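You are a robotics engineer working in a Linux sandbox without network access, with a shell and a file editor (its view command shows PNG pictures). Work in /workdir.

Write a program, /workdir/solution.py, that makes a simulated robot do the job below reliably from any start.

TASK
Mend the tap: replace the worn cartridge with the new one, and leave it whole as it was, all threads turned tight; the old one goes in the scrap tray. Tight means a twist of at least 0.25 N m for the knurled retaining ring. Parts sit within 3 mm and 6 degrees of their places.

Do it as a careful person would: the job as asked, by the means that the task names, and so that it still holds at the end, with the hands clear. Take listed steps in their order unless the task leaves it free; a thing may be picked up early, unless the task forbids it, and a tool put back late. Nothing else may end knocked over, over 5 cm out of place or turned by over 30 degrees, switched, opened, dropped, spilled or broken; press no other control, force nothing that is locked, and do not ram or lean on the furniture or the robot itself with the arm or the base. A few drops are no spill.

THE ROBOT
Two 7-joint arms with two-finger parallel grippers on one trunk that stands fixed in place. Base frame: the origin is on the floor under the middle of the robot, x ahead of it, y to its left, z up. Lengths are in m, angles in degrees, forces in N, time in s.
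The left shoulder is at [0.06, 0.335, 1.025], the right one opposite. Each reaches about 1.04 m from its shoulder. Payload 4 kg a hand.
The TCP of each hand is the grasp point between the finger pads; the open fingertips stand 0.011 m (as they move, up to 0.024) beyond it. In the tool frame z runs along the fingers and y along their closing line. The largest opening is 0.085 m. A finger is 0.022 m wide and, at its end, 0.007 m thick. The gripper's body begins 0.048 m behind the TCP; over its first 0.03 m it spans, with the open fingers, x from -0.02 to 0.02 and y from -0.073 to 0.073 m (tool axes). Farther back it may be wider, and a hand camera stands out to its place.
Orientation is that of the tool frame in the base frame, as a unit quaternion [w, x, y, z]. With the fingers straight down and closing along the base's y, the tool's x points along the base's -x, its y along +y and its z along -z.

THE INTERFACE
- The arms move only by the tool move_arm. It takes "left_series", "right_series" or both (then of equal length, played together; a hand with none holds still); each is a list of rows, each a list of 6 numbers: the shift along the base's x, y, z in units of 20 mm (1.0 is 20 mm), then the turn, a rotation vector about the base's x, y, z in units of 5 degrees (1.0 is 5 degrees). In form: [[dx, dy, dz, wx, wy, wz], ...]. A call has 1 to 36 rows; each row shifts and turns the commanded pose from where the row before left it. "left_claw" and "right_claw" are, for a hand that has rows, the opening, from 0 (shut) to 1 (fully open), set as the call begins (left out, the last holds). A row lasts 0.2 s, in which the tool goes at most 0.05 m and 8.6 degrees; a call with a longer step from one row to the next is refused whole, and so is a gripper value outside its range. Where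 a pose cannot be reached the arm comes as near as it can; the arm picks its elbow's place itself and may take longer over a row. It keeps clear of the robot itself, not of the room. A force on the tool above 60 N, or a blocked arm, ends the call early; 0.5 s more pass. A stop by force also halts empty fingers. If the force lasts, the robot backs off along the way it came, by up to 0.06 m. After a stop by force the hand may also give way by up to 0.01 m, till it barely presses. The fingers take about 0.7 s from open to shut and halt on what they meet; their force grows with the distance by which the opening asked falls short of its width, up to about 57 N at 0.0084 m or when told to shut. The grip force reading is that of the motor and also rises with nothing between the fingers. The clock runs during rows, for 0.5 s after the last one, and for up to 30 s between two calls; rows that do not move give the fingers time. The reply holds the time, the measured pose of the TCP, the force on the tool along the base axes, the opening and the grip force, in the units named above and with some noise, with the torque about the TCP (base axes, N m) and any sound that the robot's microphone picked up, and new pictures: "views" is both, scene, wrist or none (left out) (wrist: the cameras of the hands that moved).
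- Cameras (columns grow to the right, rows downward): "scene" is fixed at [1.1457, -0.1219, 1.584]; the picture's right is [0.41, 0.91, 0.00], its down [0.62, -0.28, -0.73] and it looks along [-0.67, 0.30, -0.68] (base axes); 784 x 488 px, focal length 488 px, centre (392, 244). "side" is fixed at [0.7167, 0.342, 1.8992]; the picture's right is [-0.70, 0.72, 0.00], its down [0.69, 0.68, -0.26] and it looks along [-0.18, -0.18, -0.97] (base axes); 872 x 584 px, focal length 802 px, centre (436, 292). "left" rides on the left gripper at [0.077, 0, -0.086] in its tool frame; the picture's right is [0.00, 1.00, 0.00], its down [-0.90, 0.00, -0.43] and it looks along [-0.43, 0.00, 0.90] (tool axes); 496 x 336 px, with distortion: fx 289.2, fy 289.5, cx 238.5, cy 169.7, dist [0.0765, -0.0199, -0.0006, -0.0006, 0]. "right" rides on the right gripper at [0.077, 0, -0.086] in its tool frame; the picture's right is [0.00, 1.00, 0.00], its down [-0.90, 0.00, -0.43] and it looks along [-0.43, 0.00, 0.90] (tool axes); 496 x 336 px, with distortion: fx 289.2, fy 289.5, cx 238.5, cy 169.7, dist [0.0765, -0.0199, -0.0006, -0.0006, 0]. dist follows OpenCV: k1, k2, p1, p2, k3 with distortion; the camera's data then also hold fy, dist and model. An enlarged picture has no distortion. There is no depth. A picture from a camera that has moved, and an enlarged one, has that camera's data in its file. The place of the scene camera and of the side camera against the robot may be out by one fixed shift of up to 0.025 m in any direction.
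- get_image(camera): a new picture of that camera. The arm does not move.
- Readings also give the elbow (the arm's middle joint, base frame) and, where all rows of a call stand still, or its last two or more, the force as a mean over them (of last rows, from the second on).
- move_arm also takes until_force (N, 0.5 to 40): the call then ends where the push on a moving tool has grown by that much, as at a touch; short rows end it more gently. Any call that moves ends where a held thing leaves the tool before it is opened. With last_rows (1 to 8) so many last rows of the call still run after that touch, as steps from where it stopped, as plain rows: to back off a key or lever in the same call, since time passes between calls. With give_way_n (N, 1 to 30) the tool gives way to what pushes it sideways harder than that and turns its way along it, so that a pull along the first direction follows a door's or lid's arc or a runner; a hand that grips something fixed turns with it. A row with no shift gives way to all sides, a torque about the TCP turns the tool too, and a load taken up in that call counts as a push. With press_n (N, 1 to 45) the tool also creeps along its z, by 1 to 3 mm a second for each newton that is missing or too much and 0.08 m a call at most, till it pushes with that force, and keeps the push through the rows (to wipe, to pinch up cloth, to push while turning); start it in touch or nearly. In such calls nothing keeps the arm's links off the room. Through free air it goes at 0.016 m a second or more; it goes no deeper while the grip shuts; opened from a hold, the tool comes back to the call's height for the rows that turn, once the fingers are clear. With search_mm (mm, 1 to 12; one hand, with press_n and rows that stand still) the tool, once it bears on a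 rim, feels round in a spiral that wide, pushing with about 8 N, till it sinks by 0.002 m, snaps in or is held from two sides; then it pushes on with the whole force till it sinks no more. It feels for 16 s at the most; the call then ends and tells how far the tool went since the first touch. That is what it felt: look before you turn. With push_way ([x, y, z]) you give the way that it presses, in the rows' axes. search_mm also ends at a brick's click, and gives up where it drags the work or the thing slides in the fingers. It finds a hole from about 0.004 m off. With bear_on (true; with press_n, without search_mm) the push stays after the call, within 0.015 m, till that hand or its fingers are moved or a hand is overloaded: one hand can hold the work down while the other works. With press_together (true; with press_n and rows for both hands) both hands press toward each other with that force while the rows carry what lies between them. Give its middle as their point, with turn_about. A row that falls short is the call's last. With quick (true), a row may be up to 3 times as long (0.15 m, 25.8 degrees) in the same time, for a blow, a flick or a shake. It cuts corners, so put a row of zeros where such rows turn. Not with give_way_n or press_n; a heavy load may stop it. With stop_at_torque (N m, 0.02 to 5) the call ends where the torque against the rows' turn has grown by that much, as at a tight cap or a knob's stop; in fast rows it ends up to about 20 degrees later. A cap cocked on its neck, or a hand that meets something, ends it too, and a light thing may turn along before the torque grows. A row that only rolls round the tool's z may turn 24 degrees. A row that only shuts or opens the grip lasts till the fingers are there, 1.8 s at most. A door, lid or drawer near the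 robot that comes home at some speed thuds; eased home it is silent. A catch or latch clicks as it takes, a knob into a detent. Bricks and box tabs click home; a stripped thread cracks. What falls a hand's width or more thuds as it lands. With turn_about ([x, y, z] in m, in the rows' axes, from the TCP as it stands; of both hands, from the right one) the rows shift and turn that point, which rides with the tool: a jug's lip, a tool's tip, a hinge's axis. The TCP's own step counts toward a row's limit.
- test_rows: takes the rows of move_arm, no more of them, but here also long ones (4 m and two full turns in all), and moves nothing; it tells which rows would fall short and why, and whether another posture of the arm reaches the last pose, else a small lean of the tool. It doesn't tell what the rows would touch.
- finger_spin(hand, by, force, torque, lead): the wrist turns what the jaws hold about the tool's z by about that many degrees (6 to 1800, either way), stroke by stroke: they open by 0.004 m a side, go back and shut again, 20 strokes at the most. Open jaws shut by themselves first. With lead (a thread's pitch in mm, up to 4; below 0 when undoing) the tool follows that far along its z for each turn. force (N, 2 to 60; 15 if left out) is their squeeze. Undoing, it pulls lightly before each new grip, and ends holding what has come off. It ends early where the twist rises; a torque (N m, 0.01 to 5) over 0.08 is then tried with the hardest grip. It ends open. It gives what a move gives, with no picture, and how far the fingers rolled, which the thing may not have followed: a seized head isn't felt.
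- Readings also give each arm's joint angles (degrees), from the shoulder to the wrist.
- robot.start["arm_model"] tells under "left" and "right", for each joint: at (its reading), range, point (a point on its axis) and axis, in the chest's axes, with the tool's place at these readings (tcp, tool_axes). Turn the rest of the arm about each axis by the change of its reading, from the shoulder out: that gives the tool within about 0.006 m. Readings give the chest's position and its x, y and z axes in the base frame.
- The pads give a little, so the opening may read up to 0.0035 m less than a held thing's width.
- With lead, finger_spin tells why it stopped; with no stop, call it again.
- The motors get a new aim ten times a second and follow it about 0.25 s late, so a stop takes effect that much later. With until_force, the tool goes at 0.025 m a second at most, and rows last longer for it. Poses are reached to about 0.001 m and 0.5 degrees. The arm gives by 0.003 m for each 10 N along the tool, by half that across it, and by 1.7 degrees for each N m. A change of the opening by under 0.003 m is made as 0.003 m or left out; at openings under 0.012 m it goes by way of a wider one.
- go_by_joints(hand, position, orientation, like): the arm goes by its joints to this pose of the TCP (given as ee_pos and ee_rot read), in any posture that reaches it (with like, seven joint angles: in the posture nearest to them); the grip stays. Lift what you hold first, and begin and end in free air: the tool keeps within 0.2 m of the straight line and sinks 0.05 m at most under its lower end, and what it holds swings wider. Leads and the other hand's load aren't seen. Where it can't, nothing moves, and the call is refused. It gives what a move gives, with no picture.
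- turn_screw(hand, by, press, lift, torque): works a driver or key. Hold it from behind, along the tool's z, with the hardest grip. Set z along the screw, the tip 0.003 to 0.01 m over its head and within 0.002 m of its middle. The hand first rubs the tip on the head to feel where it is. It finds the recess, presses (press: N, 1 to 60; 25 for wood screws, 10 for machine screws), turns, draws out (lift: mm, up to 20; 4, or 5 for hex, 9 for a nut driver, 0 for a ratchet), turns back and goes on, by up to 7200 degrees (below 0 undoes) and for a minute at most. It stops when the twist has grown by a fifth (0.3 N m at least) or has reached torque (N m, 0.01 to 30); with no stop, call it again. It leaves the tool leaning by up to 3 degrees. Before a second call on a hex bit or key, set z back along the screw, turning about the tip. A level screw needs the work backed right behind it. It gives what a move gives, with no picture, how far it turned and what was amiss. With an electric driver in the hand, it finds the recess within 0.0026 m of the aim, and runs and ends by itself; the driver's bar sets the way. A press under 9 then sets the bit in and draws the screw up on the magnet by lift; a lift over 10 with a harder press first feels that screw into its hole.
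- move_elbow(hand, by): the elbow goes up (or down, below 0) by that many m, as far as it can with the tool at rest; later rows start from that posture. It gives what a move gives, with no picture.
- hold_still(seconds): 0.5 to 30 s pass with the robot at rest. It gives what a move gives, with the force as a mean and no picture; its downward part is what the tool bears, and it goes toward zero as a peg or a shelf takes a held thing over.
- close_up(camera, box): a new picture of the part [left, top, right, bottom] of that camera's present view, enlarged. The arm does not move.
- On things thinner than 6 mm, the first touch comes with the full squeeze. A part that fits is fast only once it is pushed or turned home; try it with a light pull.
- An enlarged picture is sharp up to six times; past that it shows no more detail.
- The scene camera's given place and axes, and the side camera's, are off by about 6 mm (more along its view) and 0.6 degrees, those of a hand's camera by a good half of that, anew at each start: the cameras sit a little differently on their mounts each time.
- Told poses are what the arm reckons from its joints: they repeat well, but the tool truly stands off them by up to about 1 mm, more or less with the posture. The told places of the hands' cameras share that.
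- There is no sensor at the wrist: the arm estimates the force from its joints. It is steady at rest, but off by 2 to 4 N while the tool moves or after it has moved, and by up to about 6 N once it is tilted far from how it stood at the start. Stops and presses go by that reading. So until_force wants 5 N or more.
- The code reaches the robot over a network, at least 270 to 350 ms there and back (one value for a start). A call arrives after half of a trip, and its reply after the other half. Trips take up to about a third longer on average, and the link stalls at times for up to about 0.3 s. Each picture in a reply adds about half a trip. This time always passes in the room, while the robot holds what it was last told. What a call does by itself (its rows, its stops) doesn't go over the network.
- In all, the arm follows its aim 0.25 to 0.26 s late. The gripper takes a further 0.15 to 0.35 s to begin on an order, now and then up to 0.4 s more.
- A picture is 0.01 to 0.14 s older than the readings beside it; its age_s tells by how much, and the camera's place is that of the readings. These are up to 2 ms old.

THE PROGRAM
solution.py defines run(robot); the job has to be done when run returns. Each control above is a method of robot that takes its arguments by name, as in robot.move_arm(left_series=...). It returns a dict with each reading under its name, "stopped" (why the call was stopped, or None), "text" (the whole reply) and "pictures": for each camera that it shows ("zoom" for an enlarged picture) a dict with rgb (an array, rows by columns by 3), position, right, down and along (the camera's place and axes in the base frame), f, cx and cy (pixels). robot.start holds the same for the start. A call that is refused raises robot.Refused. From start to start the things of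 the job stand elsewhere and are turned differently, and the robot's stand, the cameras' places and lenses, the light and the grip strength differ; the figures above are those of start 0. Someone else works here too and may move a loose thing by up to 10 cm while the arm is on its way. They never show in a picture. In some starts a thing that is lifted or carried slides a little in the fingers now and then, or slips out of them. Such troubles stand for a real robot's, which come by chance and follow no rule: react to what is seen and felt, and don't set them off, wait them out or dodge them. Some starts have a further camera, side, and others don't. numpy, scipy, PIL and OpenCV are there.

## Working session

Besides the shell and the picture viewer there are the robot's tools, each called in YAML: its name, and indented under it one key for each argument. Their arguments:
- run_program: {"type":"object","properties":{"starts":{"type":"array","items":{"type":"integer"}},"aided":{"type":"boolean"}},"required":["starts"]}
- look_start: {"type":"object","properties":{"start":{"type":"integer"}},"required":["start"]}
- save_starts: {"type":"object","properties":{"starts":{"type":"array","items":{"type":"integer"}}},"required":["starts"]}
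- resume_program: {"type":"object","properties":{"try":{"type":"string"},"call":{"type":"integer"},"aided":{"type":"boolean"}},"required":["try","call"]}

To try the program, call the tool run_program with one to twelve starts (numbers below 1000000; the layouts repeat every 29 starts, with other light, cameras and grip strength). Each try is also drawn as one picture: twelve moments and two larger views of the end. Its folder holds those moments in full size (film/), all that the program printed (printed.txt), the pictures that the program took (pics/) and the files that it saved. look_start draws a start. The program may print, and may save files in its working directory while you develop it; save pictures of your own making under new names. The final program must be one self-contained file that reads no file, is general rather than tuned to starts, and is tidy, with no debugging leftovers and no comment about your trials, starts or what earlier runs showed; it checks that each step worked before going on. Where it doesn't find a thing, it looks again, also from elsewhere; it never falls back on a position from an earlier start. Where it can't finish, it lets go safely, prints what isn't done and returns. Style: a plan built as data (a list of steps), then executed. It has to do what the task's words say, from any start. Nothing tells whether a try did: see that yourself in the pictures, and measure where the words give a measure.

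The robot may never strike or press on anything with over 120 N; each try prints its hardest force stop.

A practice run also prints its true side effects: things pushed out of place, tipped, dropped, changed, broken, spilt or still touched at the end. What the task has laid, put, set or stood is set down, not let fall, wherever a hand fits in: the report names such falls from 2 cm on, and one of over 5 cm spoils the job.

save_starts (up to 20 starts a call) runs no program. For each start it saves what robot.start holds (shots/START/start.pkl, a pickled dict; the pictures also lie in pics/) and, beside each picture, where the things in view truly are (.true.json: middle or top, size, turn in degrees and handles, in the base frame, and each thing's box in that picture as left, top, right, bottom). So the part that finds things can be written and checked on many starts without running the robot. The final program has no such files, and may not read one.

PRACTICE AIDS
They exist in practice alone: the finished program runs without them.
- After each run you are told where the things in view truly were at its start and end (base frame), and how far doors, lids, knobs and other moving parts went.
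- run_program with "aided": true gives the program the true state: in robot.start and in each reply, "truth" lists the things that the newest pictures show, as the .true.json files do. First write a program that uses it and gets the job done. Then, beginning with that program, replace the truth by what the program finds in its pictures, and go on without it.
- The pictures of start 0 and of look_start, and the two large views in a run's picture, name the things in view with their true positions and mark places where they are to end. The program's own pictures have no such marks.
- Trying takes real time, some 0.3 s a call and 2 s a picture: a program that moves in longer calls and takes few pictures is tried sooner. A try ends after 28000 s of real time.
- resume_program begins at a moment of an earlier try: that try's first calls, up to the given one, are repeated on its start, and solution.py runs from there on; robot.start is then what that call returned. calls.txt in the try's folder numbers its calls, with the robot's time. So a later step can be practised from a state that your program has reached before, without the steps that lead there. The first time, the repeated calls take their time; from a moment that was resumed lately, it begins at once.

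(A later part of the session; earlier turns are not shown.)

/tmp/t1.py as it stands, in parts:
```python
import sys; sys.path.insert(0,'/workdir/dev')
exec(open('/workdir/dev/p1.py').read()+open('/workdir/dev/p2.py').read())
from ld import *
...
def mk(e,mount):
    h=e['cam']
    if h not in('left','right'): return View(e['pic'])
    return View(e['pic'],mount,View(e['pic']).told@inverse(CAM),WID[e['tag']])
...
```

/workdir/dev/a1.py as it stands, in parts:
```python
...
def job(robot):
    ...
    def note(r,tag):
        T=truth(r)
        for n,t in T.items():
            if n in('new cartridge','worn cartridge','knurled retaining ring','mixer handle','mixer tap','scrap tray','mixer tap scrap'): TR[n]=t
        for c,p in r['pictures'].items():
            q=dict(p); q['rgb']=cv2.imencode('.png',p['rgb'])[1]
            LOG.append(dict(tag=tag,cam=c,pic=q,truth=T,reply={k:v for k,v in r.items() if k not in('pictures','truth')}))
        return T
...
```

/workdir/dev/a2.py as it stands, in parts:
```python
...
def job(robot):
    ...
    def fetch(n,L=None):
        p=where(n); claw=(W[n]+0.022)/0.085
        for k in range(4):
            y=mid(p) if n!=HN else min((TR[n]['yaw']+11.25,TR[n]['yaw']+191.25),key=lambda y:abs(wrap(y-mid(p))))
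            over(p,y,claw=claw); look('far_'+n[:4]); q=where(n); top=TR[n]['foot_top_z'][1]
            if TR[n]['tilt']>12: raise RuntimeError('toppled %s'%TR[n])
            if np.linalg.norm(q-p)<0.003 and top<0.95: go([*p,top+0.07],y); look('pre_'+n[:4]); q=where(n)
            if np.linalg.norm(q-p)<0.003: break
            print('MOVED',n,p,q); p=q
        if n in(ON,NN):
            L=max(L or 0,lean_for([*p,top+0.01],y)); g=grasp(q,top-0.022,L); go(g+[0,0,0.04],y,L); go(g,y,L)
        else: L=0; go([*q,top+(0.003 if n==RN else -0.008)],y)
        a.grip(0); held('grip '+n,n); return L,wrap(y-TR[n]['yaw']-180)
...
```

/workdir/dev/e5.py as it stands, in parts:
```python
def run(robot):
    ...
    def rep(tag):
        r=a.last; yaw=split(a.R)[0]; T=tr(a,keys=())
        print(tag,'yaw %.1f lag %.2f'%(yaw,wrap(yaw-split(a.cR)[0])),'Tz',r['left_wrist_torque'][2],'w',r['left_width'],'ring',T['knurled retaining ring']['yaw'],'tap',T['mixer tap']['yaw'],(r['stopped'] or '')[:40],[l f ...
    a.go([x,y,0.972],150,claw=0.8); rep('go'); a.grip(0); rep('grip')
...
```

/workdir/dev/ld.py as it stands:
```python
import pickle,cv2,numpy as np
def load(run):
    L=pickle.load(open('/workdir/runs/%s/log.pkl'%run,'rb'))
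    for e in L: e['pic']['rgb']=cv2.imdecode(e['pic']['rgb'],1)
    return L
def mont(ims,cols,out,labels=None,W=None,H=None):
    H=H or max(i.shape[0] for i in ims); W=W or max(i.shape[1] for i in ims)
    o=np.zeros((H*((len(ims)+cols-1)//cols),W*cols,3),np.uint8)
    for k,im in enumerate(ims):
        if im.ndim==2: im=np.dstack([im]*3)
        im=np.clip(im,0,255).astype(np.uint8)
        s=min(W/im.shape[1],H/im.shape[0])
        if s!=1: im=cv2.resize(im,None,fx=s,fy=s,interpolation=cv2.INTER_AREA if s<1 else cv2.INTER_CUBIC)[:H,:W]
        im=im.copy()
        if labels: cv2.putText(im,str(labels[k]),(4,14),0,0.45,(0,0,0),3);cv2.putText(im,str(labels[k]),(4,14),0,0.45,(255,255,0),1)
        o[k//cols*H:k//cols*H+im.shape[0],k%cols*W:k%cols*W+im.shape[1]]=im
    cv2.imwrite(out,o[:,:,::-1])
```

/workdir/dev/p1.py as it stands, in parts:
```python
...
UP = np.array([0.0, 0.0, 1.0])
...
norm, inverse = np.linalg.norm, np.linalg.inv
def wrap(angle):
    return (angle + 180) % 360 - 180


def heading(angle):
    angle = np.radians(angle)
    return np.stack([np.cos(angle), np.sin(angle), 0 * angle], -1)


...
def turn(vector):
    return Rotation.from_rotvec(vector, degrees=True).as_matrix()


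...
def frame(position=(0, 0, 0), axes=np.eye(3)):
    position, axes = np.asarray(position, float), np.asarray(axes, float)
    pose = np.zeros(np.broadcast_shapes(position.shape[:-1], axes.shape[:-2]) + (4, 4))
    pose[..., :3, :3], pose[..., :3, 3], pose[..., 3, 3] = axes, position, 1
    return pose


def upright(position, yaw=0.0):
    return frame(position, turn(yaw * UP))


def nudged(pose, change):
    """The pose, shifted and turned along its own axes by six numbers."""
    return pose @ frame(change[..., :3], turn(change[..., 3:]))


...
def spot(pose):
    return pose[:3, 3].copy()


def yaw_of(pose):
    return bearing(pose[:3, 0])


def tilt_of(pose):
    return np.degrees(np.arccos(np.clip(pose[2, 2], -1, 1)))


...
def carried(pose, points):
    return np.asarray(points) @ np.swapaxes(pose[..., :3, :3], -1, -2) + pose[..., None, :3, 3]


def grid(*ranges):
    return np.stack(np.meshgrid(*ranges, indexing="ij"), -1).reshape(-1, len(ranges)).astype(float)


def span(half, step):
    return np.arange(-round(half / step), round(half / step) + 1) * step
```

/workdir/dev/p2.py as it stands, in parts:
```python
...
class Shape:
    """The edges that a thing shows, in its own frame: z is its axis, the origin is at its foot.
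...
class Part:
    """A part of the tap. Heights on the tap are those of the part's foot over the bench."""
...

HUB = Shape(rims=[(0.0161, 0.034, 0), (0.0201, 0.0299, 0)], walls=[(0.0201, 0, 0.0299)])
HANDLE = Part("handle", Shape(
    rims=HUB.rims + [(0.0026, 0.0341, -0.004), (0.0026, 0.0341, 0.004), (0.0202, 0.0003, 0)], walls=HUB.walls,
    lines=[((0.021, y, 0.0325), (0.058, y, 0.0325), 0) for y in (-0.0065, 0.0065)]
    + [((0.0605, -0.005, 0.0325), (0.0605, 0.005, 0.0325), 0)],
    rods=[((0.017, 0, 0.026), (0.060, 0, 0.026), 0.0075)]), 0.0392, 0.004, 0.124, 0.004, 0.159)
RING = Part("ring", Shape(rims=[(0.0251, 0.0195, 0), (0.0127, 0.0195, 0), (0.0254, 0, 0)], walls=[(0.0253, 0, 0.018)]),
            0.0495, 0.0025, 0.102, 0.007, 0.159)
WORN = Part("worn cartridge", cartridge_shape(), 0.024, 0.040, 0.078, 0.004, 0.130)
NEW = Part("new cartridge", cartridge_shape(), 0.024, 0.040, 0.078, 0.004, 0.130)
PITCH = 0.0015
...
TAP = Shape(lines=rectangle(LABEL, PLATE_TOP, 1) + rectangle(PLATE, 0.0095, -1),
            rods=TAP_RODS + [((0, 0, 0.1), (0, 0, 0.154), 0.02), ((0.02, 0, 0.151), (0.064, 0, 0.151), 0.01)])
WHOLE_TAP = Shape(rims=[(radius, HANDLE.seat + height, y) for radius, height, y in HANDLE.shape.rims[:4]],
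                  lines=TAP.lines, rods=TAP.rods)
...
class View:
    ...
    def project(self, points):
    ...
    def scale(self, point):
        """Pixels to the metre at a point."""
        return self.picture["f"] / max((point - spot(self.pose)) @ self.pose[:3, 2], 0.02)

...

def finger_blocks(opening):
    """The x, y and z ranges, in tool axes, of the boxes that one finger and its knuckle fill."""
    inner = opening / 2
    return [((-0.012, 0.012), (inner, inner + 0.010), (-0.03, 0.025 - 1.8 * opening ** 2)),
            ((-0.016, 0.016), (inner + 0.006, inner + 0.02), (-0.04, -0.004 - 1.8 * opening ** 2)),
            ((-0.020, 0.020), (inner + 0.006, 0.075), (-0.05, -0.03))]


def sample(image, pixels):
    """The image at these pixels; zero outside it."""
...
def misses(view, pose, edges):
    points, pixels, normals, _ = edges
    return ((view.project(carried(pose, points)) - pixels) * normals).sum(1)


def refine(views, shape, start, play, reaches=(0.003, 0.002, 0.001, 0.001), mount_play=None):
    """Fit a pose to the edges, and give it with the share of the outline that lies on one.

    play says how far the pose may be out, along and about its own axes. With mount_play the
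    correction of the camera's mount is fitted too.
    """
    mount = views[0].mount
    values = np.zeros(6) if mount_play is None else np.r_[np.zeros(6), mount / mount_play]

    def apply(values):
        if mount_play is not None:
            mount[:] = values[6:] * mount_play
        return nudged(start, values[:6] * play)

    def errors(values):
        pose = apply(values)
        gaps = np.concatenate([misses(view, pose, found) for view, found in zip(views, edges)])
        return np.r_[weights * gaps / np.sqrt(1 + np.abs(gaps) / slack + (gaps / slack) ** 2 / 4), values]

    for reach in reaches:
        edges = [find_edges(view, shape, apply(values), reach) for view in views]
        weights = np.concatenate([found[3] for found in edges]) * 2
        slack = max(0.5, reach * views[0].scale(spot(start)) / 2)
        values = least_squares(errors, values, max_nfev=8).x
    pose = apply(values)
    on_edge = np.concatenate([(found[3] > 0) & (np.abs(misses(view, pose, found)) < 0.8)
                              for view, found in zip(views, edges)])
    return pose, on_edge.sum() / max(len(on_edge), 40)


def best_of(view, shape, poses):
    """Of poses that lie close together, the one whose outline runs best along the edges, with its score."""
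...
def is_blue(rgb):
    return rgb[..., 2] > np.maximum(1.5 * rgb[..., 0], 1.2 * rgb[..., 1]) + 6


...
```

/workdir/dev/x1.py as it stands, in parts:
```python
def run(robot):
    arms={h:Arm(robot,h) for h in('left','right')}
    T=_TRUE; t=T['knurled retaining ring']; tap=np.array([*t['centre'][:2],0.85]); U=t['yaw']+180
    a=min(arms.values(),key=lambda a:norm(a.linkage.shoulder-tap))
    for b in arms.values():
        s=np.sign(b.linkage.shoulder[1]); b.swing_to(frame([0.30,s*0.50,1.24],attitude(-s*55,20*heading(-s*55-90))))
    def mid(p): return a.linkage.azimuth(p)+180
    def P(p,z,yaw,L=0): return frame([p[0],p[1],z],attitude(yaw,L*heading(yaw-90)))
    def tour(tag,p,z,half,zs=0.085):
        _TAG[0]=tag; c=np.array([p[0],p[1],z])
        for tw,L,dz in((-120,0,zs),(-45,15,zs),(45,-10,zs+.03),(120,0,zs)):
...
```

```bash
cd /workdir; python - <<'E'
s=open('dev/p2.py').read()
a=s.index('HUB = Shape'); b=s.index('RING = Part')
s=s[:a]+'''HUB = Shape(rims=[(0.0161, 0.034, 0), (0.0201, 0.0299, 0)], walls=[(0.0201, 0, 0.0299)])
LEVER = Shape(rims=[(0.0026, 0.0341, -0.004), (0.0026, 0.0341, 0.004)],
              lines=[((0.021, y, 0.0325), (0.058, y, 0.0325), 0) for y in (-0.0065, 0.0065)]
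              + [((0.0605, -0.005, 0.0325), (0.0605, 0.005, 0.0325), 0)],
              rods=[((0.017, 0, 0.024), (0.058, 0, 0.024), 0.0075)])
HANDLE = Part("handle", Shape(HUB.rims + LEVER.rims + [(0.0202, 0.0003, 0)], HUB.walls, LEVER.lines, LEVER.rods),
              0.0392, 0.004, 0.124, 0.004, 0.159)
'''+s[b:]
s=s.replace("in HANDLE.shape.rims[:4]]","in HUB.rims + LEVER.rims]")
s=s.replace("(-0.03, 0.025 - 1.8 * opening ** 2)","(-0.03, fingertips(opening) + 0.001)").replace("(-0.04, -0.004 - 1.8 * opening ** 2)","(-0.04, fingertips(opening) - 0.028)")
s=s.replace('''def finger_blocks(''','''def fingertips(opening):
    """How far the fingertips stand beyond the TCP."""
    return 0.0243 - 1.85 * opening ** 2


def finger_blocks(''')
s+='''

def colour_fits(view, part, pose):
    """The new cartridge is blue, and no other part is."""
    points = carried(pose, 0.015 * heading(np.arange(0, 360, 15)) + 0.034 * UP)
    pixels = view.project(points)
    pixels = pixels[sample(view.clear, pixels) > 0.99]
    return len(pixels) > 4 and (is_blue(sample(view.rgb, pixels)).mean() > 0.35) == (part is NEW)


def upright_guesses(view, part, centres, shifts):
    """The likeliest poses of a part that stands near one of centres, best first."""
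    shape = HUB if part is HANDLE else part.shape
    found = [best_of(view, shape, frame(centre + shifts)) for centre in centres]
    for _, pose in sorted(found, key=lambda guess: -guess[0])[:3]:
        if part is HANDLE:
            pose = best_of(view, LEVER, pose @ frame(axes=turn(np.outer(np.arange(0, 360, 2), UP))))[1]
        yield pose


def held_pose(view, close, part, expected):
    """The pose of a held part, which may have slid down and swung between the pads."""
    pad = view.tool @ frame((fingertips(part.width) - 0.007) * UP)
    slides = grid(span(0.005, 0.001), [0], span(0.007, 0.001) + 0.004, [0], [0], [0])
    guesses = [best_of(view, part.shape, nudged(pad, slides + [0, 0, 0, 0, swing, 0]) @ inverse(pad) @ expected)
               for swing in span(21, 3)]
    starts = [expected] + [pose for _, pose in sorted(guesses, key=lambda guess: -guess[0])[:3]]
    play = np.array([0.001, 0.001, 0.001, 1.5, 1.5, 1.5])
    fits = [refine([close], part.shape, start, play, (0.0015, 0.001, 0.0005, 0.0005)) for start in starts]
    return max(fits, key=lambda fit: fit[1] - 3 * norm(spot(fit[0]) - spot(expected)))
'''
s=s.replace('''    on_edge = np.concatenate([(found[3] > 0) & (np.abs(misses(view, pose, found)) < 0.8)
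                              for view, found in zip(views, edges)])
''','''    on_edge = np.concatenate([(found[3] > 0) & (np.abs(misses(view, pose, found)) < 0.6 + view.scale(spot(pose)) / 8000)
                              for view, found in zip(views, edges)])
''')
open('dev/p2.py','w').write(s)
E
cat > /tmp/t9.py <<'E'
exec(open('/tmp/t1.py').read())
import time
MP=np.r_[[0.003]*3,[0.35]*3]
NM={'mixe':(HANDLE,'mixer handle'),'knur':(RING,'knurled retaining ring'),'worn':(WORN,'worn cartridge'),'new ':(NEW,'new cartridge')}
def tpose(t,part):
    p=np.array([*t['centre'][:2],t['foot_top_z'][0]])
    if part is HANDLE: p=p+0.021*heading(t['yaw'])
    return upright(p,t['yaw']+180)
for run in ['016_start0','016_start3','016_start7','016_start9']:
    L=load(run); mount=np.zeros(6); E=[e for e in L if e['tag']=='calib']
    t=E[-1]['truth']['knurled retaining ring']; true=upright([*t['centre'][:2],0.85],t['yaw']+180); V=[mk(e,mount) for e in E]
    tp,q=refine(V,TAP,true,np.array([.003,.003,.001,0,0,1]),(0.008,0.006,0.004,0.002),MP)
    tp,q=refine(V,WHOLE_TAP,tp,np.array([.003,.003,.001,.2,.2,1]),(0.002,0.001,0.001),MP)
    print(run,round(q,2),np.round((carried(tp,[[0,0,0],[0,0,.12]])-spot(true))*1000,1).tolist(),np.round(mount*[1e3,1e3,1e3,1,1,1],2))
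    for e in L:
        k=e['tag'][-4:]
        if k not in NM or NM[k][1] not in e['truth']: continue
        part,n=NM[k]; P=tpose(e['truth'][n],part); v=mk(e,mount); t0=time.time()
        if e['tag'].startswith('hold'):
            p,q=held_pose(v,v,part,P); print('   ',e['tag'],'q %.2f'%q,np.round((spot(p)-spot(P))@v.tool[:3,:3]*1000,1),'tilt %.1f/%d'%(tilt_of(p),e['truth'][n]['tilt']),'yaw %.1f'%wrap(yaw_of(p)-yaw_of(P)) if part is HANDLE else '')
        elif P[2,3]<0.86:
            o=[]
            for g in upright_guesses(v,part,spot(P)+[.01,.013,0]+grid(span(.12,.04),span(.12,.04),[0]),grid(span(.02,.002),span(.02,.002),[0])):
                p,q=refine([v],part.shape,g,np.array([.002,.002,.0005,0,0,3]),(0.002,0.001,0.001)); o.append('%.2f/%.2f %s %s %s'%(q,best_of(v,part.shape,p[None])[0],np.round((spot(p)-spot(P))[:2]*1000,1),colour_fits(v,part,p),'%.0f'%wrap(yaw_of(p)-yaw_of(P)) if part is HANDLE else ''))
            print('   ',e['tag'],' | '.join(o),'%.1fs'%(time.time()-t0))
E
python /tmp/t9.py
```

```text
016_start0 0.93 [[0.1, -1.2, 0.6], [0.3, -1.1, 120.6]] [-1.38 -4.66  0.81  0.12  0.17  0.11]
    hold_mixe q 0.87 [ 0.4  1.3 -1.2] tilt 0.2/0 yaw -0.1
    hold_mixe q 0.90 [ 0.4  0.7 -1.3] tilt 0.3/0 yaw 1.0
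    hold_mixe q 0.88 [ 1.1  0.8 -2.1] tilt 0.2/0 yaw -0.7
    set_mixe 0.76/0.56 [ 0.5 -0.8] True 2 | 0.30/0.24 [-125.5   52.5] True -179 | 0.33/0.26 [ 20.8 -14.5] True 179 0.4s
    hold_knur q 0.94 [ 1.   0.7 -3.4] tilt 1.1/1 
    hold_knur q 0.93 [ 1.5  1.2 -2.4] tilt 1.2/0 
    set_knur 0.73/0.79 [ 0.2 -1.5] True  | 0.21/0.25 [  1.7 -14.8] True  | 0.20/0.26 [-10.8   6.2] True  0.4s
    hold_worn q 0.65 [ 0.3  1.1 -0.2] tilt 1.2/0 
    hold_worn q 0.82 [-0.2  0.5 -0.2] tilt 1.0/0 
    hold_worn q 0.82 [ 0.1  1.1 -0.6] tilt 0.6/0 
    set_worn 0.80/0.73 [-0.4 -1.5] True  | 0.36/0.22 [-6.5 -7.3] True  | 0.31/0.27 [84.7 48.8] True  0.8s
    far_new  0.68/0.63 [-1.2 -0.1] True  | 0.39/0.45 [ 6.8 -5.7] True  | 0.49/0.28 [-65.1  97.2] False  0.6s
    pre_new  0.79/0.74 [-1.1 -0.2] True  | 0.27/0.29 [-9.6  3.3] False  | 0.32/0.38 [ 7.5 -6.1] True  0.7s
    hold_new  q 0.93 [-0.3  0.6 -0.3] tilt 0.6/0 
    hold_new  q 0.82 [-0.6  1.2 -1.6] tilt 0.3/0 
    hold_new  q 0.93 [ 0.1  1.5 -1. ] tilt 0.5/0 
    far_knur 0.75/0.91 [ 0.  -1.4] True  | 0.23/0.34 [-1.  -7.8] True  | 0.39/0.33 [-68.2 -65.6] True  0.4s
    pre_knur 0.83/0.78 [ 0.4 -1.4] True  | 0.35/0.24 [ 45.7 -57. ] True  | 0.29/0.24 [ 1.8 -5.8] True  0.4s
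    hold_knur q 0.94 [ 1.2  1.  -2.4] tilt 0.6/0 
    far_knur 0.71/0.91 [ 0.1 -0.6] True  | 0.47/0.35 [-74.  -73.1] True  | 0.18/0.51 [-0.3 -3.6] True  0.4s
    pre_knur 0.78/0.74 [ 0.2 -0.7] True  | 0.21/0.23 [-123.   -41.1] False  | 0.25/0.21 [ -2.1 -13.6] True  0.4s
    hold_knur q 0.94 [ 1.   1.6 -2.1] tilt 0.5/0 
    hold_knur q 0.95 [ 0.2  0.1 -2.6] tilt 0.1/1 
    hold_knur q 0.78 [-0.4  0.7 -2.1] tilt 0.4/0 
    far_mixe 0.73/0.60 [-0.1 -0.9] True 2 | 0.46/0.29 [118.1 -13.2] True -173 | 0.37/0.20 [109.7  -3.4] True -89 0.4s
    pre_mixe 0.72/0.56 [ 0.3 -0.8] True 2 | 0.27/0.20 [-120.7   50.5] True 148 | 0.17/0.19 [-122.   -72.7] True -109 0.4s
    hold_mixe q 0.91 [ 0.6  0.6 -1.2] tilt 0.3/0 yaw -1.8
    hold_mixe q 0.89 [ 0.8  0.4 -1.6] tilt 0.4/0 yaw 1.2
016_start3 0.92 [[0.1, 1.3, 1.3], [0.1, 1.2, 121.3]] [-2.72 -2.61  5.14  0.16  0.   -0.22]
    hold_mixe q 0.77 [ 1.   0.  -1.2] tilt 0.4/0 yaw -0.0
    hold_mixe q 0.73 [ 2.8  0.4 -2.6] tilt 1.0/0 yaw -0.0
    hold_mixe q 0.74 [ 0.7 -0.  -1. ] tilt 0.2/0 yaw 0.1
    set_mixe 0.69/0.62 [-0.1  0.9] True 1 | 0.33/0.26 [-77.8 -52.8] True 158 | 0.33/0.21 [-101.9    0.9] True -81 0.4s
    hold_knur q 0.71 [-0.6 -1.6 -0.9] tilt 0.7/0 
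    hold_knur q 0.93 [ 0.5 -1.1 -2.4] tilt 0.3/0 
    hold_knur q 0.97 [ 1.2 -1.  -2.6] tilt 0.8/0 
    set_knur 0.66/0.51 [-0.3  0.8] True  | 0.16/0.19 [ -43.7 -127.7] True  | 0.23/0.22 [ 17.6 -62.9] True  0.4s
    hold_worn q 0.64 [ 0.1 -0.7 -1.2] tilt 0.7/0 
    hold_worn q 0.54 [-0.9 -1.8 -0.9] tilt 2.8/0 
    hold_worn q 0.91 [-0.3 -0.8 -1. ] tilt 0.4/0 
    set_worn 0.72/0.57 [0.3 1.6] True  | 0.39/0.32 [125.2  35.3] True  | 0.29/0.29 [ 50.2 -17.6] True  0.6s
    far_new  0.72/0.77 [0.1 1.7] True  | 0.34/0.30 [135.8  18.2] False  | 0.36/0.38 [ 4.1 -5.6] True  0.5s
    pre_new  0.65/0.71 [0.2 1.5] True  | 0.34/0.31 [ 5.8 -6.5] True  | 0.36/0.29 [-9.3  5.6] True  0.5s
    hold_new  q 0.83 [-0.6 -0.2 -0.2] tilt 0.8/0 
    hold_new  q 0.86 [-0.5 -1.2 -0.2] tilt 0.7/0 
    hold_new  q 0.86 [ 0.  -0.6  0.1] tilt 1.2/0 
    far_knur 0.67/0.74 [-0.4  1. ] True  | 0.33/0.24 [ 17.4 -61.8] True  | 0.31/0.22 [  2.8 -13.4] True  0.3s
    pre_knur 0.71/0.53 [-0.3  0.7] True  | 0.20/0.20 [ -58.6 -124. ] True  | 0.22/0.19 [ 11.5 -83.3] True  0.3s
    hold_knur q 0.96 [ 0.9 -0.8 -2.4] tilt 0.6/0 
    hold_knur q 0.95 [ 2.2 -0.5 -2.3] tilt 0.8/0 
    hold_knur q 0.96 [ 1.7 -0.3 -2. ] tilt 0.8/0 
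    far_mixe 0.47/0.48 [-0.1  1.4] True 1 | 0.48/0.34 [51.6 90.2] True 1 | 0.17/0.27 [ 71.4 148.7] True 8 0.3s
    pre_mixe 0.69/0.56 [0. 1.] True 1 | 0.45/0.39 [49.  91.7] True -8 | 0.26/0.22 [10.2 33. ] True 29 0.3s
    hold_mixe q 0.86 [-0.8  0.2 -1.5] tilt 0.2/0 yaw -1.1
    hold_mixe q 0.86 [-1.   0.9 -1.1] tilt 0.1/0 yaw 0.3
016_start7 0.95 [[0.7, -2.7, 0.5], [-0.0, -2.5, 120.5]] [ 2.34 -0.16  0.31  0.09  0.23  0.14]
    hold_mixe q 0.74 [-2.3  1.1 -0.7] tilt 0.3/0 yaw 1.1
    hold_mixe q 0.73 [-1.8  0.4 -0.6] tilt 0.4/0 yaw 1.1
    hold_mixe q 0.81 [-1.7  0.8 -1.5] tilt 0.8/0 yaw -0.1
    set_mixe 0.65/0.59 [-0.  -2.6] True -0 | 0.29/0.35 [ 2.3 -5.8] True 5 | 0.19/0.23 [-108.5   66.3] False -130 0.3s
    hold_knur q 0.86 [ 1.3  1.9 -2.1] tilt 0.4/0 
    hold_knur q 0.82 [ 2.2  2.1 -2. ] tilt 0.7/0 
    set_knur 0.75/0.66 [-0.1 -2.6] True  | 0.35/0.28 [-90.4 -81.6] True  | 0.35/0.28 [-90.4 -81.6] True  0.3s
    hold_worn q 0.48 [-12.2  -0.3  -4.4] tilt 18.9/1 
    hold_worn q 0.51 [-4.7  0.8 11.8] tilt 0.5/0 
    hold_worn q 0.86 [0.4 1.6 0.2] tilt 1.0/0 
    set_worn 0.87/0.74 [63.3 80.2] False  | 0.76/0.68 [-0.2 -1.8] True  | 0.36/0.52 [61.6 74.6] False  0.5s
    far_new  0.77/0.71 [-0.1 -1.7] True  | 0.70/0.48 [-65.1 -86.3] False  | 0.70/0.47 [-65.  -86.3] False  0.5s
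    pre_new  0.75/0.75 [-0.3 -1.5] True  | 0.78/0.68 [-65.3 -86.1] False  | 0.78/0.68 [-65.3 -86.1] False  0.5s
    hold_new  q 0.79 [-0.5  0.9  0.8] tilt 0.8/0 
    hold_new  q 0.84 [0.1 1.8 0.5] tilt 0.4/0 
    hold_new  q 0.76 [1.  1.9 0.1] tilt 1.4/1 
    far_knur 0.71/0.66 [ 0.2 -2.4] True  | 0.39/0.49 [-132.5  106.9] False  | 0.33/0.30 [-11.4 -10.8] True  0.3s
    pre_knur 0.71/0.65 [-0.2 -2.8] True  | 0.44/0.31 [-92.  -82.9] True  | 0.25/0.23 [ -8.  -13.3] True  0.3s
    hold_knur q 0.84 [ 1.7  2.8 -2.4] tilt 0.8/0 
    hold_knur q 0.90 [-1.3  0.5 -2. ] tilt 0.8/1 
    hold_knur q 0.88 [-0.9  0.9 -2.7] tilt 1.5/0 
    far_mixe 0.69/0.66 [-0.  -3.5] True -2 | 0.36/0.38 [-0.6 -7.7] True 2 | 0.37/0.28 [   1.1 -107.1] True -81 0.3s
    pre_mixe 0.66/0.57 [-0.4 -2.6] True -0 | 0.27/0.33 [ 2.  -5.6] True 5 | 0.35/0.18 [   0.8 -101.3] True 151 0.3s
    hold_mixe q 0.84 [-2.4  0.7 -0.8] tilt 0.4/0 yaw -0.3
    hold_mixe q 0.76 [-1.9  0.6 -0.7] tilt 0.3/0 yaw 0.8
016_start9 0.95 [[1.2, 0.0, 1.3], [1.1, 0.1, 121.3]] [-0.09 -3.45  1.14 -0.02 -0.34 -0.13]
    hold_mixe q 0.88 [-0.1 -0.9 -1.4] tilt 0.1/0 yaw 1.5
    hold_mixe q 0.86 [ 0.7 -0.9 -0.9] tilt 0.2/0 yaw 1.4
    hold_mixe q 0.88 [ 0.1 -0.9 -1.4] tilt 1.2/1 yaw 1.0
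    set_mixe 0.79/0.65 [1.  0.4] True 2 | 0.16/0.18 [-51.8  58.7] True 35 | 0.24/0.20 [-49.1  58.5] True -133 0.3s
    hold_knur q 0.87 [ 1.5  0.5 -2.1] tilt 0.2/0 
    hold_knur q 0.87 [ 0.9  0.  -2.7] tilt 0.2/0 
    set_knur 0.71/0.51 [ 0.4 -0.5] True  | 0.31/0.35 [-111.3   51.4] False  | 0.34/0.31 [14.  -7.4] True  0.3s
    hold_worn q 0.73 [ 0.7 -0.  -1.5] tilt 0.4/0 
    hold_worn q 0.93 [ 0.9  0.5 -1.4] tilt 0.6/0 
    hold_worn q 0.86 [ 1.1 -0.5 -0.9] tilt 1.1/0 
    set_worn 0.90/0.77 [ -6.4 138.3] False  | 0.78/0.57 [ 0.2 -0.5] True  | 0.54/0.56 [ -8.  141.2] False  0.5s
    far_new  0.79/0.70 [-0.  -0.4] True  | 0.38/0.23 [ 1.6 -7.2] True  | 0.29/0.29 [ 80.2 150. ] False  0.5s
    pre_new  0.72/0.74 [-0.1  0.1] True  | 0.40/0.24 [ 87.9 -33.2] False  | 0.24/0.19 [ 82.2 122.8] False  0.6s
    hold_new  q 0.90 [ 0.1 -0.4 -1.1] tilt 0.3/0 
    hold_new  q 0.81 [ 0.5  0.6 -1. ] tilt 0.3/0 
    hold_new  q 0.86 [ 1.2  0.7 -1.1] tilt 0.4/0 
    far_knur 0.69/0.53 [ 1.1 -0.4] True  | 0.27/0.34 [-52.7 104.6] True  | 0.30/0.34 [-52.6 106.7] True  0.5s
    pre_knur 0.73/0.60 [ 0.9 -0.4] True  | 0.48/0.27 [-67.2 -61.3] True  | 0.33/0.24 [12.7 -6.5] True  0.4s
    hold_knur q 0.86 [ 1.5  0.6 -2.3] tilt 0.3/0 
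    hold_knur q 0.97 [ 0.2  1.3 -2.8] tilt 0.3/0 
    hold_knur q 0.73 [ 0.5  1.2 -2. ] tilt 0.2/0 
    far_mixe 0.82/0.63 [ 1.1 -0.7] True 2 | 0.30/0.29 [-55.7 -49.1] True 109 | 0.31/0.29 [-54.1 -48.7] True 109 0.5s
    pre_mixe 0.86/0.72 [ 1.4 -0.5] True 1 | 0.23/0.22 [-50.5 -41.8] True 26 | 0.23/0.22 [-50.5 -41.8] True 26 0.4s
    hold_mixe q 0.81 [-0.   1.2 -1.3] tilt 0.2/0 yaw 0.5
    hold_mixe q 0.79 [-1.3  0.9 -0.8] tilt 0.7/0 yaw 0.8
```

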